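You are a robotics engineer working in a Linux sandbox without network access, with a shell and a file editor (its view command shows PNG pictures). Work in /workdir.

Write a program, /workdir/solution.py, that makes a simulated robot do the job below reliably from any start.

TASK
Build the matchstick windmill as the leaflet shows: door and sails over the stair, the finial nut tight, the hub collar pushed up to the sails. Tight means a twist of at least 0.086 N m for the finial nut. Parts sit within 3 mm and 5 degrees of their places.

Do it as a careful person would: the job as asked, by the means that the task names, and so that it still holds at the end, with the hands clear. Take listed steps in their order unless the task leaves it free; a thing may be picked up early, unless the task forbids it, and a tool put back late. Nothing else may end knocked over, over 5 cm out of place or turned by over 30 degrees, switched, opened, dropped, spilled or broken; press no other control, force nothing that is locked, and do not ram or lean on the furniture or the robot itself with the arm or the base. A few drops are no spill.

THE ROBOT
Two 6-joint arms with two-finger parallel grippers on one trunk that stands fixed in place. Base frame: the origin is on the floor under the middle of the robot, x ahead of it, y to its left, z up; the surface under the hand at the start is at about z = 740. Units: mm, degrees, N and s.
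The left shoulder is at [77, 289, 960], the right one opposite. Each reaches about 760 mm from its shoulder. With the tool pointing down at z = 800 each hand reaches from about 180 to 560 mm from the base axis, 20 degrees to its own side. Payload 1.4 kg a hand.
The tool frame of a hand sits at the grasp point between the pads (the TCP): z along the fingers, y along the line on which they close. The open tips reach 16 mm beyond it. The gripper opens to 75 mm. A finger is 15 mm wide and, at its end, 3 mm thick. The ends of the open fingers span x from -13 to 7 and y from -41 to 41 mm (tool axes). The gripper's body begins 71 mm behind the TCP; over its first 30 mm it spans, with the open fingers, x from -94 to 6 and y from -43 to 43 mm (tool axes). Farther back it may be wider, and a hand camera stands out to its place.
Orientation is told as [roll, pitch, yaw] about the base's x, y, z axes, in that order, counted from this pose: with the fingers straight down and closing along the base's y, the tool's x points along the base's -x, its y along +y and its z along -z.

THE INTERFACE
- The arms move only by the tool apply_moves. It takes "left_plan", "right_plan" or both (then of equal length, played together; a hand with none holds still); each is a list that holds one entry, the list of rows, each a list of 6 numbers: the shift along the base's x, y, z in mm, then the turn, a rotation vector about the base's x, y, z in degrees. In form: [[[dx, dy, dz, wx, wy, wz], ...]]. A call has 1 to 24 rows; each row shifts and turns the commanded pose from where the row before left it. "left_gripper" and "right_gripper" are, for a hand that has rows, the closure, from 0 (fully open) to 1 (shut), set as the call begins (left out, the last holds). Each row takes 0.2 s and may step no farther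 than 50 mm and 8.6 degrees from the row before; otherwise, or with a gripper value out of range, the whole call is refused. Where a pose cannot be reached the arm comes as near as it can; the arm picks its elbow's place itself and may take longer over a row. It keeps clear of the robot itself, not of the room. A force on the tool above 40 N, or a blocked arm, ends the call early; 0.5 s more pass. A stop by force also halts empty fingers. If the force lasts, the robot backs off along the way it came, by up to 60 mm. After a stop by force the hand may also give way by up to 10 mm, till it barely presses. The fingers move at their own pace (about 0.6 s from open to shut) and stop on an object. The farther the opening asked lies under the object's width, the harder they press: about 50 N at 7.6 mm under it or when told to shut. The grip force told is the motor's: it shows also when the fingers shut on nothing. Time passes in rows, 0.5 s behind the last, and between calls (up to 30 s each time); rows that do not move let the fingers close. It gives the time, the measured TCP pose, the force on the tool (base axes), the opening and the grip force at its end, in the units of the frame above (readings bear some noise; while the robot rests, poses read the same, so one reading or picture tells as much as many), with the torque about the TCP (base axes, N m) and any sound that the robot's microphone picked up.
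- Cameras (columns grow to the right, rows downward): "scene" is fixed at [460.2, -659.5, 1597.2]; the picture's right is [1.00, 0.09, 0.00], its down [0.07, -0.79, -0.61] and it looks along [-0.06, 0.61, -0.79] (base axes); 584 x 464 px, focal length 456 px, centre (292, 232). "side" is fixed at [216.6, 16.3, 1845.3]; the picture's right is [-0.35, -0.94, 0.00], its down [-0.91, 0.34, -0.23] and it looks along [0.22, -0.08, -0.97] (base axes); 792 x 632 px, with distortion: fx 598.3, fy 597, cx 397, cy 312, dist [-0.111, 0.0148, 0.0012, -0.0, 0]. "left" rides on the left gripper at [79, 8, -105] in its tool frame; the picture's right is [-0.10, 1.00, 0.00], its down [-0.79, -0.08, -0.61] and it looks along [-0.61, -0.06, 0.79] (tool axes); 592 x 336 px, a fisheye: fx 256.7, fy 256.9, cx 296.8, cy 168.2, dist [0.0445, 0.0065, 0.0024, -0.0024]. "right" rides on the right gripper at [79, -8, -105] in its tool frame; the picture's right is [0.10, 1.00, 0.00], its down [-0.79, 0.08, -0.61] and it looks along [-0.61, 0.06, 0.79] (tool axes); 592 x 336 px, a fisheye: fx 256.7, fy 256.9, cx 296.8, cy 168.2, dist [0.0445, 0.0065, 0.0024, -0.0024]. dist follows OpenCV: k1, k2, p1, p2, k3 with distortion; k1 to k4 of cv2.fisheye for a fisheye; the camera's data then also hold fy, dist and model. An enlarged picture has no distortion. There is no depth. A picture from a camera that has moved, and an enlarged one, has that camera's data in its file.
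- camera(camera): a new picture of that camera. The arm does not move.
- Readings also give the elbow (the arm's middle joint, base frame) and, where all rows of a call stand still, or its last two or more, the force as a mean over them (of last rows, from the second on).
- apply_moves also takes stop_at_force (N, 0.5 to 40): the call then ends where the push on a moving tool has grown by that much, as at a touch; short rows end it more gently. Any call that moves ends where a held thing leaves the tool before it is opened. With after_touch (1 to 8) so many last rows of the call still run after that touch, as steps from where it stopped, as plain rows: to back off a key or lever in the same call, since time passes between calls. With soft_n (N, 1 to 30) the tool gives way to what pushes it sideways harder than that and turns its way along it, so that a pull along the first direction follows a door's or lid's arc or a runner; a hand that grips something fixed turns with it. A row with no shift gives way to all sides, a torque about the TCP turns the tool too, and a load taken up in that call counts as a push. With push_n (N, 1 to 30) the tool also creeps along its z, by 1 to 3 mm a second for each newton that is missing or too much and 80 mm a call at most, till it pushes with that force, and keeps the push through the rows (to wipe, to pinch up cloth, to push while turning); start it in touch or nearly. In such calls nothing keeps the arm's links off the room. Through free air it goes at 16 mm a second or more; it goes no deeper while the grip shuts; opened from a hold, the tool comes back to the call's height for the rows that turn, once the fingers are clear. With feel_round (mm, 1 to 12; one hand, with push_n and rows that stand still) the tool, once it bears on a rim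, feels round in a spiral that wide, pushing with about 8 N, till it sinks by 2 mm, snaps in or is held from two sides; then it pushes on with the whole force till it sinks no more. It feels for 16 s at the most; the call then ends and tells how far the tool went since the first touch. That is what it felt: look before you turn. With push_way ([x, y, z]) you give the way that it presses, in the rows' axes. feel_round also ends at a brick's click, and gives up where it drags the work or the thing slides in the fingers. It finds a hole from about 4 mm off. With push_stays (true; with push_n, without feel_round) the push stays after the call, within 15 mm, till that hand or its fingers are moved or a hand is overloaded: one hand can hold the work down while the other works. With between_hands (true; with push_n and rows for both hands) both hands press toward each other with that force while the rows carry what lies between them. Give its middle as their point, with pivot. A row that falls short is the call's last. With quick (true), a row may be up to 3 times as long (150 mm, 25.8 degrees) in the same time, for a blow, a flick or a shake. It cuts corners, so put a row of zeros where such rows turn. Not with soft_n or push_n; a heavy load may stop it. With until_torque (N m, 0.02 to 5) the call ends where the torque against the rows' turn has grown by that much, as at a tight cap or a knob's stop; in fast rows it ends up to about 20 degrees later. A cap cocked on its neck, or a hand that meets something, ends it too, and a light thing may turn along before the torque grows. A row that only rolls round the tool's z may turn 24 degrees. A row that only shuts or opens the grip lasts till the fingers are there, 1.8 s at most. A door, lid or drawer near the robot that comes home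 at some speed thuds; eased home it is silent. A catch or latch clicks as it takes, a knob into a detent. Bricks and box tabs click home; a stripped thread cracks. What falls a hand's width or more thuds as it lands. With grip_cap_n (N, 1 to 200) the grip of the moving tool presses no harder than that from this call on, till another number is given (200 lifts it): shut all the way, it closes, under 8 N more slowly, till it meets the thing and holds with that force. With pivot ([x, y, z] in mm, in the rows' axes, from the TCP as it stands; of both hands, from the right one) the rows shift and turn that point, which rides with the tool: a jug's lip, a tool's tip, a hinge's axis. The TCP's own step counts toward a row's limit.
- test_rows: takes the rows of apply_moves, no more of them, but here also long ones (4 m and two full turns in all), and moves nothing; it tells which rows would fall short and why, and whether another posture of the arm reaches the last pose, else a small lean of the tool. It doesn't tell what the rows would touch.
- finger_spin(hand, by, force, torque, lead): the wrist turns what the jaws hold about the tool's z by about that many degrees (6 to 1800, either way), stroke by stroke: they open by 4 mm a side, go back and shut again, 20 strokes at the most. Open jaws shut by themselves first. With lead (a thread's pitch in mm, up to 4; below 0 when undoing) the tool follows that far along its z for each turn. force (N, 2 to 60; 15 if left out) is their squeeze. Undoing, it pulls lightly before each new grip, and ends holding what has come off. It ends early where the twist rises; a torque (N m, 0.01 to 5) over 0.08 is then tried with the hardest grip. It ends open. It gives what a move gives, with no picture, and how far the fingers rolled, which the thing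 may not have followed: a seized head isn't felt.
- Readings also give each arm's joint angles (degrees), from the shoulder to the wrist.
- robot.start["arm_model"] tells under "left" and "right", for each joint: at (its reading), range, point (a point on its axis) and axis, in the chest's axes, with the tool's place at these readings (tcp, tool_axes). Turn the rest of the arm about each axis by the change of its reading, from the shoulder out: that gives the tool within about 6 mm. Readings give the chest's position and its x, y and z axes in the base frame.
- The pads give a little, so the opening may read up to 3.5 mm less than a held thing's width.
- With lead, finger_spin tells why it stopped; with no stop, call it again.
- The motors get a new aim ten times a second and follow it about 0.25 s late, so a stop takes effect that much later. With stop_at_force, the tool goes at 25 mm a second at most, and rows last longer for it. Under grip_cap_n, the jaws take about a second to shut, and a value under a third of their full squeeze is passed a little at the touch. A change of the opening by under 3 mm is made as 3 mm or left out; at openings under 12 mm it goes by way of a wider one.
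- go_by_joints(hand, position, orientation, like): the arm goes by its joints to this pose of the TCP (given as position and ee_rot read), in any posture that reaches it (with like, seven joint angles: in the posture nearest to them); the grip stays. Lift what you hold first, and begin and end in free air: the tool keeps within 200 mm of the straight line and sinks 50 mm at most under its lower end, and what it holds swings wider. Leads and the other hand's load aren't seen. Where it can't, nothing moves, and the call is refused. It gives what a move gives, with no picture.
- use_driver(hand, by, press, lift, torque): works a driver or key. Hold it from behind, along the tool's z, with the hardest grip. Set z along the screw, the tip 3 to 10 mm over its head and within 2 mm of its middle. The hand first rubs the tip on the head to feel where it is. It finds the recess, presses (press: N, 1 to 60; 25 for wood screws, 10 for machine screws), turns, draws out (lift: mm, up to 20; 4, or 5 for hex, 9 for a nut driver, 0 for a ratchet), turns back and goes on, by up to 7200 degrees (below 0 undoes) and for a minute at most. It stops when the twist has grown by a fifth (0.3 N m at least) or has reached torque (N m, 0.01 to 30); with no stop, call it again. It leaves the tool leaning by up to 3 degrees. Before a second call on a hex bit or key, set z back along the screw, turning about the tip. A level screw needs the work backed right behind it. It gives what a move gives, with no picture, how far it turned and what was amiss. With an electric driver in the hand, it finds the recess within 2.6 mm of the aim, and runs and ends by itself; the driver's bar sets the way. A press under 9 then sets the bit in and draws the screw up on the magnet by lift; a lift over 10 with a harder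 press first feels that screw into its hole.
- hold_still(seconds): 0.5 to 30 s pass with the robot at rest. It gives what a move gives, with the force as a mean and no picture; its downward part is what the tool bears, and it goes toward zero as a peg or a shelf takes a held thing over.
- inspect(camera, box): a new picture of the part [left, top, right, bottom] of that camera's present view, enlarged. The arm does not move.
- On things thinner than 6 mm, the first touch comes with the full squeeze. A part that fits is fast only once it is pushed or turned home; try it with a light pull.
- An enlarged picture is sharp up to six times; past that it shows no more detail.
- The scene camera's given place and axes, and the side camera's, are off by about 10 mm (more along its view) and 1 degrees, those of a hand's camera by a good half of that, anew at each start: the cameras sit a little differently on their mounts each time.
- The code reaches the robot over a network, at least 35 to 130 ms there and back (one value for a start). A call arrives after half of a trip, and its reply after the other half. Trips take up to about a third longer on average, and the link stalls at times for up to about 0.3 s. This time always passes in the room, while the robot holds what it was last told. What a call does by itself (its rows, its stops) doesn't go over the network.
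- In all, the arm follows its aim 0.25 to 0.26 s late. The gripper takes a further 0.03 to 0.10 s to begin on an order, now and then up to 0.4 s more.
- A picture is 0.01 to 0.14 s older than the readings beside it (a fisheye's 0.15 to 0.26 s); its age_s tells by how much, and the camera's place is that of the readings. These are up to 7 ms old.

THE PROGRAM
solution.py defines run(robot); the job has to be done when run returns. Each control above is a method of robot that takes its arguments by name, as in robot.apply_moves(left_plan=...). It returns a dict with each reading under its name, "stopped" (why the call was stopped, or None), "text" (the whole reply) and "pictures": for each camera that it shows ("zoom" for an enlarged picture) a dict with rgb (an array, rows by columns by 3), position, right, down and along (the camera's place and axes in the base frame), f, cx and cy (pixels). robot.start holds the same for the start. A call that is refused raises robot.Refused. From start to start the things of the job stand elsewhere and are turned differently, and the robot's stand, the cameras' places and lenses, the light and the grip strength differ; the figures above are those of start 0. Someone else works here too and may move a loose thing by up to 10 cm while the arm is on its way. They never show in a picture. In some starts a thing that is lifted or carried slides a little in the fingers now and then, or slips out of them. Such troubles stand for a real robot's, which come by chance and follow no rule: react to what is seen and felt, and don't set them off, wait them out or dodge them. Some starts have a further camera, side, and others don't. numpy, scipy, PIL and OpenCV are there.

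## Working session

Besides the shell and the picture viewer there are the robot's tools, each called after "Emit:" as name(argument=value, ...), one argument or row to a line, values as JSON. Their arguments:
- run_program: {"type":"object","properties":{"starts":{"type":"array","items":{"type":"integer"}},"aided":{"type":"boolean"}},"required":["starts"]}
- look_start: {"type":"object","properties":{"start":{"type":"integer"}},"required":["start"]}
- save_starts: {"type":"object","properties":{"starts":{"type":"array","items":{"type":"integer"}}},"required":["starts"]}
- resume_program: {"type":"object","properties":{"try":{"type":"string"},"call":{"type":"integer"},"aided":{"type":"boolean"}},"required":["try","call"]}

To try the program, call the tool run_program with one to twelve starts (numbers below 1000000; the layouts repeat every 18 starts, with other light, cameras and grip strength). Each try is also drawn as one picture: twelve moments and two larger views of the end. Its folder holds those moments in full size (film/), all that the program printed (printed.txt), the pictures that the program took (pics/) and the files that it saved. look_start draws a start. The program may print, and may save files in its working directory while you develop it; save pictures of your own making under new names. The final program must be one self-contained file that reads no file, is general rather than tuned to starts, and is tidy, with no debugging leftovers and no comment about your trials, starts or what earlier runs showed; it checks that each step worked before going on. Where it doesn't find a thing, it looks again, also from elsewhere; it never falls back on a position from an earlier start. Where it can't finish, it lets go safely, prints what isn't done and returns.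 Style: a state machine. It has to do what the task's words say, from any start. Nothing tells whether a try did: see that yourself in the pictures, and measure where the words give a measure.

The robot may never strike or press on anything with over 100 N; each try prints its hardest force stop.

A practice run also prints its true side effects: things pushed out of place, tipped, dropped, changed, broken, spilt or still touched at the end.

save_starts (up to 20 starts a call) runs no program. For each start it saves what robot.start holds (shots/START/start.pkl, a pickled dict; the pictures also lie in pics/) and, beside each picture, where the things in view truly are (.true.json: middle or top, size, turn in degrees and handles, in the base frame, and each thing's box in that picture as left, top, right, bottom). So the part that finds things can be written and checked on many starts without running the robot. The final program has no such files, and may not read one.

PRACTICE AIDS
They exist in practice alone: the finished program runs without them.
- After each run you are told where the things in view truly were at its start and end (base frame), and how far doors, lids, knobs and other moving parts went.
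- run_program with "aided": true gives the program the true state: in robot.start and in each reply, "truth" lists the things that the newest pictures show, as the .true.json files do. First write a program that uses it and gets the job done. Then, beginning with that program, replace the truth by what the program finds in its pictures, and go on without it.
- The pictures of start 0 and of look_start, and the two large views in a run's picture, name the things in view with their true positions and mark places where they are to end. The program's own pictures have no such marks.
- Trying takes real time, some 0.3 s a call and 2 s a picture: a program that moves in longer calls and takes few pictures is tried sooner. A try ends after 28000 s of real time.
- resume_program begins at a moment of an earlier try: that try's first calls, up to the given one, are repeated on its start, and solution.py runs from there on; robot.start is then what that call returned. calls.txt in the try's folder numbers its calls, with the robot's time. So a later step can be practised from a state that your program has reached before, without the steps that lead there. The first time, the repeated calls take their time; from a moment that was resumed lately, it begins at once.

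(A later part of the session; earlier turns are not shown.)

```bash
cd /workdir; cat src/h_scene.py
```

```text
from g_hand import *

# ----------------------------------------------------------------------------
# The scene: what stands where, and how the hands get round it
# ----------------------------------------------------------------------------

MAT_HEIGHT = 752.0
NEW_POSTURE = 12.0      # how many degrees the joints may turn before a camera's place has to be found anew
GROUND_ON_BOARD = shift(15, 0, 0)
TOWER_ON_GROUND = np.array([10.0, 0.0, 12.0])
MAT_COLOUR = np.array(SHADES[MAT][1]) / np.mean(SHADES[MAT][1])


def surroundings_solids():
    """Room to keep out of, from the board's middle: the leaflet behind it, the tools to its right."""
    leaflet = [(x + 0.35 * (z + 12), y, z) for x in (180, 500) for y in (-285, 230) for z in (-12, 330)]
    return [(np.array(leaflet, float), OTHER), box((48, 174), (-690, -478), (-12, 10), OTHER),
            box((-185, 35), (-700, -535), (-12, 110), OTHER)]


class Scene:
    """Both hands and all that is known to stand on the table."""

    def __init__(self, robot):
        self.robot = robot
        self.hands = [Hand(robot, name) for name in SIDES]
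        self.board = Body(Shape(board_solids(), 8), shift(450, 100, MAT_HEIGHT))
        self.ground = Body(Shape(ground_solids(), 3), None)
        self.ground.built = True
        self.holders = Body(Shape(holder_solids(), 4), None)
        self.surroundings = Body(Shape(surroundings_solids(), 200), None)
        self.unseen = Body(Shape([box(700, 1400, (-12, 140), OTHER)], 200), None)
        self.keep_out = [self.surroundings, self.unseen]
        self.set_board(self.board.pose)
        self.parts = []

    def set_board(self, at):
        self.board.pose = self.holders.pose = self.surroundings.pose = self.unseen.pose = at
        self.ground.pose = at @ GROUND_ON_BOARD

    def standing(self, without=()):
        """The bodies that are known and not in a hand."""
        held = [hand.load.part for hand in self.hands if hand.load]
        parts = [part for part in self.parts if part.pose is not None and part not in held]
        return [body for body in [self.board, self.ground, self.holders] + parts if body not in without]

    def presumed(self, without=()):
        """Parts that are not seen in their holders or on their seats, but might be there."""
        parts = [part for part in self.parts if part not in without]
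        return ([Body(p.shape, self.board.pose @ p.holder) for p in parts if p.holder is not None and not p.in_holder]
                + [Body(p.shape, p.goal()) for p in parts if p.pose is None and p.handled and p.guide.built])

    def obstacles(self, without=()):
        return self.standing([self.board, *without]) + self.presumed(without)

    def next_part(self):
        return next((part for part in self.parts if not part.built), None)

    def built_on(self, body):
        return [part for part in self.parts if part.built and part.parent is body]

    def move(self, body, at):
        """Notes a new pose of the ground or a part; what is built on it goes along."""
        for part in self.built_on(body) if body.pose is not None else ():
            self.move(part, at @ inv(body.pose) @ part.pose)
        body.pose = at

    def twist(self, angle):
        """A turn about the tower's axis."""
        return about(apply(self.ground.pose, TOWER_ON_GROUND), turn(Z, angle))

    def lean(self, push, height):
        """The tilt of the tower that shifts what is at a height by a level push."""
        foot = apply(self.ground.pose, TOWER_ON_GROUND) + 25 * unit(push)
        return about(foot, expm(np.cross(Z, push) / (height - foot[2])))

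    def other(self, hand):
        return self.hands[self.hands[0] is hand]

    # Getting about

    def room(self, hand, tools, opening=None, carried=None, without=(), enough=25.0, brush=0.0, flare=0.0):
        """How far the arm keeps from everything at some tool poses.

        The tips count as higher over the mat by brush, and the fingers as thicker by flare for each mm behind them.
        """
        opening = hand.opening if opening is None else opening
        balls = gripper_balls(opening)
        balls[:, 3] += flare * np.clip(8 - balls[:, 2], 0, 70)
        if carried is not None:
            balls = np.vstack([balls, carried])
        centres, radii = link_balls(hand.side, tools)
        centres = np.concatenate([centres, apply(tools, balls[:, :3])], 1)
        tips = np.r_[0 * radii, (balls[:, 2] > 5) * brush]
        radii = np.r_[radii, balls[:, 3]]
        return np.min([clearance(centres, radii, self.obstacles(without) + self.keep_out, enough),
                       clearance(centres + np.outer(tips, Z), radii, [self.board], enough),
                       body_room(hand.side, hand.model.joints(tools, rounds=0), opening)], 0)

    def arm_balls(self, hand, tools):
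        balls = np.vstack([BODY_BALLS[[0, 3, 12, 15, 16, 18, -1]] + [0, 0, 0, 10], (-10, 0, -20, 55)])
        centres, radii = link_balls(hand.side, tools)
        return np.concatenate([centres, apply(tools, balls[:, :3])], -2), np.r_[radii, balls[:, 3]]

    def room_between_arms(self, hand, tools, other_tool=None):
        other = self.other(hand)
        theirs, their_radii = self.arm_balls(other, other.tool if other_tool is None else other_tool)
        ours, radii = self.arm_balls(hand, tools)
        return (norm(ours[:, :, None] - theirs) - radii[:, None] - their_radii).min((1, 2))

    def route(self, hand, goal, opening):
        """Corners, in joint readings, of a way to a pose that keeps clear of everything."""
        start, end = hand.q, hand.model.joints(goal)
        carried = shape_balls(hand.load.part.shape, hand.load.pose) if hand.load else None

        def room_at(qs):
            tools = hand.model.true(np.array(qs))
            return np.minimum(self.room(hand, tools, opening, carried), self.room_between_arms(hand, tools))

        end_rooms = room_at([start, end])

        def free(a, b, margin):
            qs = np.vstack([a, joint_line(hand.side, a, b, min(margin + 4, 16))])
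            away = [norm(forward(hand.side, qs)[:, :3, 3] - forward(hand.side, q)[:3, 3]) for q in (start, end)]
            needed = np.minimum(margin, np.minimum(*(r - 1.5 + 0.1 * d for r, d in zip(end_rooms, away))))
            return (room_at(qs[::4]) > needed[::4]).all() and (room_at(qs) > needed).all()

        def raised(tool, up, back):
            inward = unit((shoulder(hand.side) - tool[:3, 3]) * [1, 1, 0])
            q = hand.model.joints(shift(up * Z + back * inward) @ tool)
            return np.clip(q, LOWEST + np.radians([4, 4, 18, 4, 4, 4]), HIGHEST - 4 * DEG)

        detours = [(0, 0), (30, 0), (60, 20), (0, 60), (110, 30), (50, 110), (170, 60), (130, 150), (240, 130)]
        rest = hand.model.joints(self.rest_pose(hand))
        for margin in (20, 10, 4):
            if free(start, end, margin):
                return [end]
            outs, ins = ([(norm(d), q) for d in detours for q in [raised(tool, *d) if any(d) else own]
                          if free(own, q, margin)] for tool, own in ((hand.tool, start), (goal, end)))
            for (_, a), (_, b) in sorted(itertools.product(outs, ins), key=lambda p: p[0][0] + p[1][0]):
                if free(a, b, margin):
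                    return [a, b, end]
            a, b = (next((q for _, q in ways if free(q, rest, margin)), None) for ways in (outs, ins))
            if a is not None and b is not None:
                return [a, rest, b, end]
        raise NoWay(f"the {hand.name} arm finds no free way")

    def travel(self, hand, goal, opening=None):
        """Takes a hand to a pose through free air, slowing toward the end; its fingers may be set on the way."""
        path = [hand.q]
        for corner in self.route(hand, goal, opening):
            if norm(corner - path[-1]) > 1e-6:
                path.extend(joint_line(hand.side, path[-1], corner, 26 if hand.load else 36))
        if opening is not None:
            hand.grip(opening)
        if len(path) > 1:
            hand.follow(path[1:-1] + [path[-1] + share * (path[-2] - path[-1]) for share in (0.4, 0.12, 0)])
        if not hand.in_step:
            hand.reset()

    def try_travel(self, hand, goal):
        """Travels to a pose if it is within reach and free; tells whether it was."""
        if slack(hand.model.joints(goal)) > 3 and min(self.room(hand, goal[None])[0],
                                                      self.room_between_arms(hand, goal[None])[0]) > 10:
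            with contextlib.suppress(NoWay):
                self.travel(hand, goal)
                return True
        return False

    def rest_pose(self, hand):
        return pose(tool_axes(hand.side * 25 * DEG, 10 * DEG), (235, hand.side * 400, 1010))

    def park(self, hand):
        if norm(gap(hand.tool, self.rest_pose(hand))[:3]) > 30:
            self.travel(hand, self.rest_pose(hand))

    def aimed(self, hand, point, distance, rot, off_axis=20.0):
        """The tool pose with axes rot that shows a point, from a distance, beside the fingers."""
        sight = hand.mount[:3, :3] @ [0, -np.sin(off_axis * DEG), np.cos(off_axis * DEG)]
        return pose(rot, point - (rot @ (distance * sight + hand.mount[:3, 3])[..., None])[..., 0])

    def viewpoints(self, hand, point, distances):
        """Tool poses within reach that show a point, and the camera's lines of sight."""
        heading, lean, roll, distance = np.stack(np.meshgrid(
            np.radians(np.arange(-75, 76, 15)), np.radians(np.arange(0, 61, 15)), np.radians([-60, -30, 0, 30, 60]),
            distances)).reshape(4, -1)
        tools = self.aimed(hand, point, distance[:, None], tool_axes(hand.bearing(point) + heading, lean, roll))
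        q = hand.model.joints(tools, rounds=0)
        tools = tools[(slack(q) > 8) & (body_room(hand.side, q) > 22) & (tools[:, 2, 3] > MAT_HEIGHT + 60)]
        return tools, point - (tools @ hand.mount)[:, :3, 3]

    def go_to_best(self, hand, tools, costs, points, subjects=()):
        """Takes a hand to the cheapest of some viewpoints that is free, where hiding some points costs more."""
        joints = hand.model.joints(tools, rounds=0)
        costs = costs + norm(joints - hand.q) / 8
        order = np.argsort(costs)
        order = order[self.room_between_arms(hand, tools[order]) > 35][:400]
        screens, ranked = self.standing([self.board, *subjects]) + self.other(hand).outline(), []
        batches = np.split(order, range(20, len(order), 20)) if len(order) else []
        for _ in range(8):
            while batches and (len(ranked) < 6 or costs[batches[0][0]] < min(ranked)[0]):
                batch = batches.pop(0)
                for k in batch[self.room(hand, tools[batch]) > 22]:
                    eye = (tools[k] @ hand.mount)[:3, 3]
                    depth = cast(eye, unit(points - eye), screens + hand.arm(joints[k])[:3])[0]
                    ranked.append((costs[k] + 6 * np.mean(depth < norm(points - eye) - 3), k))
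            if not ranked:
                break
            best = min(ranked)[1]
            with contextlib.suppress(NoWay):
                return self.travel(hand, tools[best])
            ranked = [(cost, k) for cost, k in ranked if norm((joints[k] - joints[best])[:5]) > 20 * DEG]
        raise NoWay(f"the {hand.name} hand finds no place to look from")

    def look_along(self, hand, point, radius, sight, distance=380):
        """Takes a view of a patch of the table, as nearly as may be along a line of sight."""
        tools, sights = self.viewpoints(hand, point, (distance, distance + 50))
        ring = point + 0.8 * radius * turn(Z, np.arange(8) * 45 * DEG)[:, 0]
        costs = 4 * norm(unit(sights) - unit(sight)) + norm(sights) / 300
        self.go_to_best(hand, tools, costs, np.vstack([point, ring]), [self.ground, self.holders])
        return self.look(hand, point, radius)

    def face(self, hand, points, subjects, distances, aside):
        """Puts a hand where its camera sees some points from the front, by an angle toward its own side."""
        tools, sights = self.viewpoints(hand, points.mean(0), distances)
        wanted = turn(Z, -hand.side * aside) @ (0.87, 0, -0.5)
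        self.go_to_best(hand, tools, 4 * norm(unit(sights) - wanted) + norm(sights) / 300, points, subjects)

    def watch(self, hand, points, subjects, sweep=()):
        """Puts a hand where its camera sees some points across the line of sight of the other hand's.

        It keeps clear of the poses through which the other hand is going to sweep.
        """
        other, middle = self.other(hand), points.mean(0)
        theirs = unit(middle - (other.tool @ other.mount)[:3, 3])
        tools, sights = self.viewpoints(hand, middle, (230, 290, 360, 440, 530))
        costs = (unit(sights) @ theirs) ** 2 * 3 + (norm(sights) / 330) ** 2 + (unit(sights)[:, 2] + 0.42) ** 2 * 8
        for tool in sweep:
            clear = self.room_between_arms(hand, tools, tool) > 35
            tools, costs = tools[clear], costs[clear]
        self.go_to_best(hand, tools, costs, points, subjects)

    # Looking

    def bodies(self, without=()):
        """All parts and fixtures where they are, held ones too."""
        held = [Body(h.load.part.shape, h.tool @ h.load.pose) for h in self.hands
                if h.load and h.load.part not in without]
        return self.standing(without) + held

    def look(self, hand, point, radius, strained=False):
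        """A view of a ball in the room, with the camera's place checked against the mat or else the mill.

        An arm that presses on something is bent beyond its readings, so nothing is learnt from it.
        """
        view = self.picture(hand, point, radius)
        if self.place_camera(hand, view, learn=not strained):
            return view
        if not strained and hand.model.strayed(hand.q) > NEW_POSTURE:
            self.locate(hand)
        strayed = np.inf if strained else hand.model.strayed(hand.q)
        view.pose, lever = hand.tool @ view.mount, hand.tool[:3, :3] @ view.mount[:3, 3]
        doubt = (3 + min(strayed, 10)) * ArmModel.SCATTER
        view.doubt = carried(doubt + 2 * (strayed > NEW_POSTURE) * hand.model.uncertainty(hand.q, hand.play), lever)
        if strayed > NEW_POSTURE and not strained and self.place_by_mill(view, view.doubt):
            hand.model.correct(hand.q, hand.play, view.tool)
        view.screens[0].pose = view.tool
        return view

    def place_by_mill(self, view, doubt):
        """Moves a view's camera to where the built parts say it is; tells whether they do."""
        built, expected = [part for part in self.parts if part.built], view.pose
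        fit = fit_camera(view, doubt, None, built + [self.ground], self.bodies(built + [self.ground]), 6)
        note('bymill', fit, gap(expected @ inv(view.mount), view.tool))  #dev
        if fit.share > 0.5 and fit.count > 40:
            return True
        view.pose = expected
        return False

    def adopt(self, hands, views):
        """Takes over for the arms' models where a fit has put their cameras."""
        for hand, view in zip(hands, views):
            hand.model.correct(hand.q, hand.play, view.tool)

    def picture(self, hand, point, radius):
        view = hand.picture(point, radius)
        view.screens += self.other(hand).outline()
        return view

    def locate(self, hand, reach=2.0):
        """Checks a camera's place from a wide picture of the mat where it sees the most of it."""
        camera = hand.tool @ hand.mount
        points = apply(self.board.pose, Grid.PIECES[::7, 2:])
        sights = points - camera[:3, 3]
        local = unit(sights) @ camera[:3, :3]
        shown = (local[:, 2] > 0.5) & (np.abs(local[:, 1]) < 0.55) & (unit(sights)[:, 2] < -0.35)
        screens = self.bodies([self.board]) + [hand.gripper()] + hand.arm()[:3] + self.other(hand).outline()
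        shown[shown] = cast(camera[:3, 3], unit(sights[shown]), screens)[3] < 0
        if shown.sum() < 10:
            return False
        near = (local[shown] @ local[shown].T > np.cos(24 * DEG)) / norm(sights[shown]) ** 2
        middle = np.average(points[shown], 0, near[near.sum(1).argmax()])
        return self.place_camera(hand, self.picture(hand, middle, 0.5 * norm(middle - camera[:3, 3])), reach)

    def place_camera(self, hand, view, reach=2.0, learn=True):
        """Moves a view's camera to where the mat says it is, and teaches the arm's model that."""
        tool, others = hand.tool, self.bodies([self.board, self.ground])
        self.balance(hand, view, others + [self.ground])
        lever, expected = view.pose[:3, 3] - tool[:3, 3], view.pose
        doubt, fits = carried(hand.model.uncertainty(hand.q, hand.play), lever), []
        for widening, distance in ((2 if learn else 8, reach), (40, max(reach, 8))):
            if not fits or fits[0][0].share < 0.72 and fits[0][0].expected > 100 and len(hand.model.sightings) > 2:
                view.pose = expected
                fits.append((fit_camera(view, widening * doubt, self.board, [self.ground], others, distance), widening))
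        fit, widening = max(fits, key=lambda option: option[0].count - option[1] / 4)
        view.pose = fit.pose
        slip = Grid(view, self.board, others + [self.ground] + view.screens).slip(view)
        if slip.any():
            note('slip', slip)  #dev
            view.pose = shift(slip) @ view.pose
            fit = fit_camera(view, spread(1.5, 0.3), self.board, [self.ground], others, 1.5)
        view.fit = fit  #dev
        if fit.share < 0.65 or fit.count < 100:
            view.pose = expected
            return False
        view.pose, view.doubt = fit.pose, widening * doubt
        if learn:
            hand.model.learn(hand.q, hand.play, view.tool, carried(fit.doubt, -lever))
        view.doubt = np.linalg.inv(np.linalg.inv(fit.doubt) / 4 + np.linalg.inv(view.doubt))
        view.screens[0].pose = view.tool
        return True

    def balance(self, hand, view, others):
        """Sets the camera's colour gains so that the mat has its known colour."""
        uv = np.stack(np.meshgrid(*(np.linspace(20, n - 20, 16) for n in view.size)), -1).reshape(-1, 2)
        uv = uv[view.cast(uv, [self.board] + others + view.screens)[1] == MAT]
        if len(uv) > 40:
            rgb = sample(cv2.blur(np.float32(view.rgb), (7, 7)), uv)
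            seen = np.median(rgb / (rgb.mean(1, keepdims=True) + 1), 0)
            hand.balanced += 1
            hand.gain = hand.gain * np.clip(MAT_COLOUR / seen * seen.mean(), 0.87, 1.15) ** max(1 / hand.balanced, 0.3)
            view.develop(hand.gain)

    def measure_mount(self, hand):
        """Finds how the camera sits on the hand from a picture of the open fingers."""
        view = hand.picture(apply(hand.tool, (0, 0, 0)), 72)
        view.pose, view.screens = view.mount, []
        shape = Shape(finger_solids(hand.opening)[:4], 1.5)
        view.screens = [Body(Shape([box((-94, 8), 130, (-100, -42), BLACK)], 200), np.eye(4))]
        fit = fit_shape(shape, np.eye(4), spread(8, 0.5), [view], [], 9)
        if fit.share > 0.45:
            hand.mount_error, hand.mount_known = inv(fit.pose) @ hand.mount_error, True
        return fit

    def ground_in(self, view):
        """The outline in a view of the green ground and, roughly, its middle in the room; or None."""
        red, green, blue = np.moveaxis(cv2.GaussianBlur(np.float32(view.rgb), (0, 0), 2), 2, 0)
        green = (green > 1.06 * np.maximum(red, blue) + 2).astype(np.uint8)
        best, least = None, 0.55
        for outline in cv2.findContours(green, cv2.RETR_EXTERNAL, cv2.CHAIN_APPROX_NONE)[0]:
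            outline = outline[:, 0].astype(float)
            if len(outline) > 80 and view.shows(outline).all():
                flat = view.on_plane(outline, MAT_HEIGHT + GROUND_SIZE[2])[:, :2].astype(np.float32)
                middle, sides, _ = cv2.minAreaRect(flat)
                unlike = (np.abs(np.log((np.sort(sides) + 1) / GROUND_SIZE[1::-1])).max()
                          + 1 - cv2.contourArea(flat) / (np.prod(sides) + 1))
                if unlike < least:
                    best, least = (outline, np.r_[middle, MAT_HEIGHT + GROUND_SIZE[2]]), unlike
        return best

    def views_of_ground(self, hand):
        """Looks for the ground, first where the board is taken to be and then all round."""
        for aside in ((0, 0), (0, 160), (0, -160), (-110, 0), (90, 0), (-110, 200), (-110, -200)):
            point = self.ground.pose[:3, 3] + (*aside, 0)
            tools = self.aimed(hand, point, 380, tool_axes(hand.bearing(point), np.radians([15, 30, 45])), 18)
            if any(self.try_travel(hand, tool) for tool in tools):
                if not hand.mount_known:
                    self.measure_mount(hand)
                found = self.ground_in(hand.picture(point, 330))
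                view = found and hand.picture(found[1], 170)
                if view and (found := self.ground_in(view)):
                    yield view, *found

    def align_with_ground(self, hand, view, outline):
        """Moves a view's camera, within its doubt, until an outline in it lies on the ground's."""
        start, top = view.pose, self.ground.pose[:3, 3] + GROUND_SIZE * Z
        lever = start[:3, 3] - hand.tool[:3, 3]
        root = np.linalg.cholesky(carried(hand.model.uncertainty(hand.q, hand.play), lever))

        def misses(x):
            view.pose = moved(start, root @ x)
            flat = view.on_plane(outline[::len(outline) // 60], top[2]) - top
            return np.r_[(np.abs(flat) - GROUND_SIZE / 2)[:, :2].max(1) / 5, x]

        misses(least_squares(misses, np.zeros(6), loss="soft_l1").x)
        view.screens[0].pose = view.tool

    def calibrate(self, hand):
        """Ties a hand's readings to the board, from pictures of the ground taken in several postures."""
        for view, outline, middle in self.views_of_ground(hand):
            if hand is self.hands[0]:
                self.set_board(shift(*middle[:2], MAT_HEIGHT) @ inv(GROUND_ON_BOARD))
            self.align_with_ground(hand, view, outline)
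            if self.place_camera(hand, view, 10):
                break
        else:
            raise Trouble(f"the {hand.name} camera does not find the ground")
        point = self.ground.pose[:3, 3] + GROUND_SIZE * Z
        for aside, lean, roll in ((0, 20, 0), (0, 40, 0), (30, 35, 0), (-30, 35, 0), (0, 30, 50), (0, 30, -50)):
            axes = tool_axes(hand.bearing(point) + aside * DEG, lean * DEG, roll * DEG)
            if self.try_travel(hand, self.aimed(hand, point, 330, axes)):
                self.place_camera(hand, self.picture(hand, point, 120), 6)
```

```bash
cd /workdir; cat src/n_job.py; cat src/g_hand.py
```

```text
from m_screw import *

# ----------------------------------------------------------------------------
# The job, as a state machine: each state does one step and gives the next state
# ----------------------------------------------------------------------------

SETBACKS_ALLOWED = 12   # for each part
CARRIES_ALLOWED = 16    # for each part


class Job:
    def __init__(self, robot):
        self.scene = Scene(robot)
        self.parts = self.scene.parts = make_parts(self.scene.ground)
        self.finder = Finder(self.scene)
        self.worker = Screwer(self.scene, self.finder)
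        named = {part.name: part for part in self.parts}
        self.roof, self.nut, self.collar = named["roof"], named["finial nut"], named["hub collar"]
        self.tower = self.parts[self.parts.index(named["door tier"]):self.parts.index(self.roof)]
        self.part, self.move = None, None
        self.done, self.twists = set(), 0
        self.setbacks, self.carries = collections.Counter(), collections.Counter()

    def run(self, state=None):
        state = state or self.choose
        while state:
            note('state', self, state)  #dev
            try:
                state = state()
            except (Trouble, self.scene.robot.Refused, ValueError, IndexError) as trouble:
                print(f"setback: {trouble}")
                note('trouble', trouble)  #dev
                self.setbacks[self.part] += 1
                if state == self.give_up:
                    break
                state = self.recover if self.setbacks[self.part] <= SETBACKS_ALLOWED else self.give_up
        self.report()

    def choose(self):
        """Picks the first step that is not done."""
        if any(hand.load for hand in self.scene.hands):
            return self.plan
        if "calibrate" not in self.done:
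            return self.calibrate
        if "survey" not in self.done:
            return self.survey
        for self.part in self.parts:
            if not self.part.built:
                return self.locate
            if self.part is self.nut and "tighten" not in self.done:
                return self.tighten
            if self.part is self.nut and "straighten" not in self.done:
                return self.review
        return self.finish if "inspect" in self.done else self.inspect

    def calibrate(self):
        for hand in self.scene.hands:
            if len(hand.model.sightings) < 3:
                self.scene.calibrate(hand)
            self.scene.park(hand)
        self.done.add("calibrate")
        return self.choose

    def survey(self):
        for swing in (0, 40 * DEG):
            if any(part.pose is None and part.holder is None for part in self.parts):
                self.finder.survey(swing)
        self.scene.keep_out = [self.scene.surroundings]
        self.done.add("survey")
        return self.choose

    def locate(self):
        """Finds the next part: on its seat, if it may have got there, or else on the table."""
        part = self.part
        if part.handled and (part.pose is None or part.is_at_seat(part.pose)):
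            self.worker.face_seat(part)
            if self.worker.check_seat(part, self.scene.hands[0]) is None:
                part.forget()
            elif part.is_seated():
                return self.accept
            elif part.is_caught():
                return self.nudge if part.level else self.press_home
        if part.pose is None:
            self.finder.search(part)
        self.finder.examine(part)
        return self.make_room

    def make_room(self):
        """Turns to a neighbour first, if that is in the way."""
        self.part = Planner(self.scene, self.part).hindrance() or self.part
        self.finder.examine(self.part)
        return self.plan

    def plan(self):
        """Plans the next carry: toward the seat, or aside for a part whose turn has not come."""
        planner = Planner(self.scene, self.part)
        self.move = planner.to_seat() if self.part is self.scene.next_part() else planner.to_mat()
        note('plan', planner, self.move)  #dev
        if not self.move.hand.load:
            return self.take
        return self.present if self.move.final else self.set_down

    def take(self):
        self.carries[self.part] += 1
        if self.carries[self.part] > CARRIES_ALLOWED:
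            return self.give_up
        try:
            self.worker.take(self.part, self.move)
        except Elsewhere:
            return self.choose
        return self.plan

    def set_down(self):
        self.worker.set_down(self.move)
        return self.choose

    def present(self):
        hand = self.move.hand
        meant = self.worker.present(self.move)
        mm, degrees = self.part.apart(meant, hand.load.pose)
        return self.join if mm < 3 and degrees < 8 else self.plan

    def join(self):
        hand, worker, misses = self.move.hand, self.worker, []
        push = worker.slide_on if self.part.level else worker.press_down
        push = worker.start_thread if self.part is self.nut else push
        if not any(worker.enter(hand, misses) and push(hand) for _ in range(8)):
            raise Trouble(f"the {self.part.name} does not go on")
        return self.let_go

    def let_go(self):
        part, hand = self.part, self.move.hand
        self.worker.let_go(hand, self.move.leave_opening)
        self.worker.check_seat(part, hand)
        if part.level and part.is_caught() and not part.is_seated():
            return self.nudge
        return self.accept

    def accept(self):
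        if not self.part.is_seated():
            raise Trouble(f"the {self.part.name} is not seen on its seat")
        self.part.built = True
        return self.choose

    def press_home(self):
        """Grips an upright part again that has stayed short of its seat, and presses it down."""
        part = self.part
        self.move = Planner(self.scene, part).in_place([part.goal() @ inv(part.pose)])
        self.worker.come_to_seat(part, self.move)
        self.worker.grip(part, self.move, part.pose @ self.move.grasp.tool)
        self.worker.press_down(self.move.hand)
        return self.let_go

    def nudge(self):
        """Pushes a level part home that is already on its guide."""
        part = self.part
        motions = [part.goal(share * part.miss(part.pose)[0] - PUSH_GAP) @ inv(part.pose) for share in (0.5, 0)]
        self.move = Planner(self.scene, part, grasps=part.pushes()).in_place(motions)
        self.worker.come_to_seat(part, self.move)
        self.worker.nudge(part, self.move)
        return self.accept

    def tighten(self):
        self.worker.screw_down(self.nut)
        self.done.add("tighten")
        return self.choose

    def review(self):
        """Looks the mill over; notes the parts that have come off it, and whether the tower is twisted."""
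        self.worker.face_mill()
        missing = self.worker.survey_mill(self.scene.hands)
        for part in reversed(missing):
            if not any(other.built and other.parent is part for other in self.parts):
                part.forget()
        if not self.nut.built:
            self.done -= {"tighten", "straighten"}
        if "tighten" in self.done and not missing and self.twists < 5 and self.worker.next_twist(self.tower, 1.5):
            return self.straighten
        self.done |= {"straighten"} if "tighten" in self.done else set()
        return self.choose

    def straighten(self):
        self.twists += 1
        self.worker.straighten(self.tower, self.roof)
        return self.review

    def inspect(self):
        """Looks the finished mill over, and checks once more that the collar is up to the sails."""
        if self.review() == self.straighten:
            return self.straighten
        if all(part.built for part in self.parts):
            collar = self.collar
            self.worker.face_seat(collar)
            collar.built = self.worker.check_seat(collar, self.scene.hands[0]) is not None and collar.is_seated()
            if not collar.built:
                raise Trouble("the hub collar is not seen up against the sails")
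            self.done.add("inspect")
        return self.choose

    def recover(self):
        """Gets the hands clear after a setback and looks the mill over; if setbacks keep coming, begins afresh."""
        scene, part, afresh = self.scene, self.part, self.setbacks[self.part] % 3 == 0
        if self.move:
            self.move.part.shunned.append((self.move.hand, self.move.grasp))
            self.move = None
        for hand in sorted(scene.hands, key=lambda hand: hand.load is not None):
            with contextlib.suppress(Trouble):
                self.worker.get_clear(hand)
        holder = next((hand for hand in scene.hands if hand.load), None)
        if holder:
            with contextlib.suppress(NoWay):
                scene.park(scene.other(holder))
            if not afresh:
                return self.choose
            self.worker.set_down(Planner(scene, holder.load.part).to_mat())
        elif afresh and part and not part.built:
            part.forget()
        return self.review if self.parts[0].built else self.choose

    def give_up(self):
        for hand in self.scene.hands:
            self.worker.get_clear(hand)
            if hand.load:
                self.worker.set_down(Planner(self.scene, hand.load.part).to_mat())
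        return self.finish

    def finish(self):
        for hand in self.scene.hands:
            self.scene.park(hand)

    def report(self):
        undone = [f"the {part.name} is not on" for part in self.parts if not part.built]
        undone += ["the finial nut is not tight"] * ("tighten" not in self.done)
        print("not done: " + "; ".join(undone) if undone else "the windmill is built")


def run(robot):
    Job(robot).run()
from f_space import *

# ----------------------------------------------------------------------------
# A hand: its moves against the joints' friction, its grip and its camera
# ----------------------------------------------------------------------------

FULL_OPENING = 75.0
PAD = np.array([0.0, 0.0, 10.0])
# For each joint: its dead band by friction, the run-up that it needs, and how its stops scatter.
FRICTION = np.radians([0.35, 1.15, 0.7, 0.65, 0.65, 0.6])
RUN_UP = np.radians([0.6, 1.0, 1.0, 1.2, 0.9, 1.0])
SCATTER = np.radians([0.12, 0.35, 0.35, 0.17, 0.1, 0.2])
# How far it trails its command when it creeps down or up, and what share of a row's step comes on top.
TRAIL = np.radians([[-0.37, -0.62, -0.88, -0.68, -0.62, -0.48], [0.33, 0.72, 0.68, 0.48, 0.55, 0.48]])
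DRAG = np.array([0.05, 0.45, 0.1, 0.4, 0.35, 0.35])


class Trouble(Exception):
    """A step did not work."""


class NoWay(Trouble):
    """An arm cannot get to a pose."""


class Stopped(Trouble):
    """A move ended early."""


class Load:
    """A part in a hand: the grasp that was meant, and the part's pose in the tool's frame."""

    def __init__(self, part, grasp, at):
        self.part, self.grasp, self.pose = part, grasp, at

    def centred(self):
        """The pose with the gripped faces flat on the pads and midway between them."""
        tools = self.pose @ np.array([grasp.tool for grasp in self.part.grasps])
        tool = tools[np.argmax(tools[:, 1, 1] - norm(tools[:, :3, 3]) / 2000)]
        flat = about(PAD, aligning(tool[:3, 1], Y))
        return shift(-(flat @ tool)[1, 3] * Y) @ flat @ self.pose

    def slip(self): return gap(self.centred() @ inv(self.pose) @ shift(PAD), shift(PAD))  #dev


@functools.lru_cache(200)
def gripper_shape(side, opening):
    """Each side has a shape of its own, by which its gripper is told from the other."""
    return Shape(finger_solids(opening) + [PALM], 3, traced=4)


def camera_pose(picture):
    u, _, v = np.linalg.svd(np.c_[picture["right"], picture["down"], picture["along"]])
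    return pose(u @ v, picture["position"])


class Hand:
    """One arm with its gripper and camera. Poses are true ones unless they are called read."""

    def __init__(self, robot, name):
        self.robot, self.name, self.side = robot, name, SIDES[name]
        self.model, self.play = ArmModel(self.side), np.zeros(6)
        self.read(robot.start)
        self.command, self.in_step = self.q.copy(), True
        self.trail = TRAIL.copy()
        self.lens = robot.start["pictures"][name]
        self.read_mount = inv(self.reading) @ camera_pose(self.lens)
        self.mount_error, self.mount_known = np.eye(4), False
        rgb = self.lens["rgb"].reshape(-1, 3) + 1.0
        rgb = rgb[rgb.max(1) > np.percentile(rgb.max(1), 35)]
        self.gain, self.balanced = 1 / np.median(rgb / rgb.mean(1, keepdims=True), 0), 0
        self.load = None

    def read(self, reply):
        angles = Rotation.from_euler("xyz", reply[f"{self.name}_ee_rot"], degrees=True)
        self.reading = pose(angles.as_matrix() @ DOWN, reply[f"{self.name}_position"])
        self.q = inverse(self.side, self.reading)
        self.opening = reply[f"{self.name}_grip_width"]
        self.force = np.array(reply[f"{self.name}_ft_force"])
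        self.reply = reply

    @property
    def tool(self):
        return self.model.true(self.q, self.play)

    @property
    def mount(self):
        return self.mount_error @ self.read_mount

    def bearing(self, point):
        """The heading from the shoulder toward a point."""
        return np.arctan2(*(point - shoulder(self.side))[1::-1])

    def gripper(self):
        return Body(gripper_shape(self.side, round(self.opening * 4) / 4), self.tool)

    def arm(self, q=None):
        """The beam and the arm's links, from the shoulder out."""
        stand, frames = self.model.ends(self.model.x)[0], links(self.side, self.q if q is None else q)
        return [Body(BEAM, stand @ shift(BEAM_MIDDLE))] + [Body(s, stand @ frames[k]) for k, s in LINK_SHAPES.items()]

    def outline(self):
        return [self.gripper()] + self.arm()[1:]

    # Moves

    def run(self, commands, **options):
        """Plays a list of joint commands, split where one is too long for a row."""
        steps = []
        for before, command in itertools.pairwise([self.command, *commands]):
            steps.extend(joint_line(self.side, before, command, 48))
        for first in range(0, len(steps), 24):
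            chunk, before = np.array(steps[first:first + 24]), self.q
            tools = forward(self.side, np.vstack([self.command, chunk]))
            rows = gaps(tools[:-1], tools[1:]) / np.r_[1, 1, 1, DEG, DEG, DEG]
            self.read(self.robot.apply_moves(**{f"{self.name}_plan": [rows.tolist()]}, **options))
            self.command = chunk[-1]
            self.track_backlash(before, chunk)
            if self.reply["stopped"]:
                self.command = self.q.copy()
                raise Stopped(f"the {self.name} arm was stopped: {self.reply['stopped']}")
            if "out of reach" in self.reply["text"]:
                self.reset()
                raise NoWay(f"the {self.name} arm fell short")

    def reset(self):
        """Sets the commanded pose outright, after a call that has left it somewhere near the hand."""
        self.command, before = self.q.copy(), self.q
        angles = Rotation.from_matrix(self.reading[:3, :3] @ DOWN).as_euler("xyz", degrees=True)
        try:
            self.read(self.robot.go_by_joints(hand=self.name, position=self.reading[:3, 3].tolist(),
                                              orientation=angles.tolist(), like=self.reply[f"{self.name}_joint angles"]))
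            self.in_step = True
        except self.robot.Refused:
            self.in_step = False
        self.track_backlash(before, [self.command])

    def track_backlash(self, before, commands):
        motor = [before]
        for command in commands:
            motor.append(np.clip(motor[-1], command - self.trail[1], command - self.trail[0]))
        steps = np.diff(motor, axis=0)
        made, wanted = self.q - before, motor[-1] - before
        one_way = np.abs(steps).sum(0) < np.abs(wanted) + 0.1 * DEG
        for step in np.where(one_way, made / len(steps), steps):
            self.play = np.clip(self.play + step / ArmModel.BACKLASH, -1, 1)

    def follow(self, path, **options):
        """Goes through joint readings, leading each joint by as much as it trails."""
        way, run, commands = np.zeros(6), np.zeros(6), []
        for step, q in zip(np.diff([self.q, *path], axis=0), path):
            way, run = np.clip(way + step / (0.25 * FRICTION), -1, 1), np.where(run * step < 0, 0, run) + step
            drag = DRAG * np.clip(step, -DEG, DEG)
            commands.append(q + self.trail.mean(0) + way * np.diff(self.trail, axis=0)[0] / 2 + drag)
        self.run(commands, **options)
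        for joint in np.flatnonzero((np.abs(run) > 2 * FRICTION) & (np.abs(step) < DEG)):
            k, trailed = int(run[joint] > 0), (self.command - self.q - drag)[joint]
            self.trail[k, joint] += 0.08 * np.clip(trailed - self.trail[k, joint], -0.4 * DEG, 0.4 * DEG)

    def joints_along(self, tools):
        """Joint readings for a row of poses that begins where the hand is."""
        path, play = self.model.joints(tools, self.play), [self.play]
        for step in np.diff(np.vstack([self.q, path]), axis=0):
            play.append(np.clip(play[-1] + step / ArmModel.BACKLASH, -1, 1))
        return self.model.joints(tools, np.array(play[1:]))

    def glide(self, tool, step=6.0):
        """Goes straight to a pose, by step mm a row and more slowly at the end."""
        way = gap(self.tool, tool)
        near = moved(self.tool, way * max(1 - step / 3 / (norm(way[:3]) + 1e-6), 0))
        self.follow(self.joints_along(np.vstack([straight(self.tool, near, step), straight(near, tool, 1.1)])))

    def peck(self, point, spot, way, beyond):
        """Carries a point of the tool through a spot and some way beyond, by turning one joint alone."""
        driver, rate, rest = self.line_up(point, spot, way)
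        command, length = rest.copy(), (spot - apply(self.tool, point)) @ way + beyond
        command[driver] = self.q[driver] + rate * length + np.sign(rate) * FRICTION[driver] * 1.3
        self.run([*np.linspace(rest, command, 5), command])

    def line_up(self, point, spot, way, tolerance=0.45):
        """Sets two joints so that a turn of a third carries a point of the tool through a spot.

        A joint cannot make a small step, for it sticks and then slips; so it takes a run-up, from
        the side away from the work, until it happens to stop in the right place. Gives the third
        joint and its turn for a millimetre along way.
        """
        slopes = jacobian(self.side, self.q, apply(self.tool, point))[:3].T
        driver = int(np.argmax(np.abs(unit(slopes) @ way) - 0.1 * (norm(slopes) < 300) - (norm(slopes) < 120)))
        pair = list(max(itertools.combinations(np.delete(np.arange(5), driver), 2), key=lambda two: abs(
            np.linalg.det(unit(slopes[[driver, *two]]))) / (norm(slopes) * SCATTER)[list(two)].sum()))
        sides = np.where(slopes @ way > 0, 1.0, -1.0)
        rest, lead = self.q.copy(), FRICTION * 1.25
        for attempt in range(14):
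            turns = np.zeros(6)
            for _ in range(2):
                reached = apply(self.model.true(self.q + turns, self.play), point)
                turns[[driver] + pair] += np.linalg.solve(slopes[[driver] + pair].T, spot - reached)
            across = (slopes - np.outer(slopes @ way / (slopes[driver] @ way), slopes[driver])) * turns[:, None]
            if norm(across.sum(0)) < tolerance * (1 + attempt / 14):
                break
            moving = [j for j in pair if norm(across[j]) > 0.6 * tolerance] or pair
            play = np.where(np.isin(np.arange(6), moving), sides, self.play)
            wanted = self.q + turns + ArmModel.BACKLASH * (play - self.play)
            back, fore = rest.copy(), rest.copy()
            back[moving] = (wanted - sides * (RUN_UP + FRICTION))[moving]
            fore[moving] = (wanted + sides * lead)[moving]
            self.run([back, back, back, fore, fore])
            self.play[moving] = sides[moving]
            lead[moving] += 0.6 * (sides * (wanted - self.q))[moving]
            rest[moving] = (self.q + 0.3 * sides * FRICTION)[moving]
        return driver, 1 / (slopes[driver] @ way), rest

    def grip(self, opening, **options):
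        closure = float(np.clip(1 - opening / FULL_OPENING, 0, 1))
        self.run([self.command], **{f"{self.name}_gripper": closure}, **options)

    def squeeze(self, force):
        self.grip(0, grip_cap_n=force)
        if self.reply[f"{self.name}_grasp_force"] < 0.6 * force:
            self.run([self.command] * 3)

    def back_off(self, distance):
        self.glide(self.tool @ shift(0, 0, -distance))

    # The camera

    def picture(self, point, radius):
        """An enlarged view of a ball in the room."""
        lens, local = self.lens, apply(inv(self.tool @ self.mount), point)
        off = np.arctan2(norm(local[:2]), local[2])
        off *= 1 + sum(k * off ** (2 * n + 2) for n, k in enumerate(lens["dist"]))
        middle = unit(local[:2]) * off * lens["f"] + [lens["cx"], lens["cy"]]
        size = np.array(lens["rgb"].shape[1::-1])
        half = np.clip(np.arctan2(radius, norm(local)) * lens["f"], 50, size[1] / 2)
        middle = np.clip(middle, half, size - half)
        frame = np.r_[middle - half, middle + half].round().astype(int).tolist()
        picture = self.robot.inspect(camera=self.name, box=frame)["pictures"]["zoom"]
        mount = self.mount_error @ inv(self.reading) @ camera_pose(picture)
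        mount[:3, 3] = self.mount[:3, 3]
        return View(picture, self.tool, mount, point, self.gain, [self.gripper(), *self.arm()[:3]])
```

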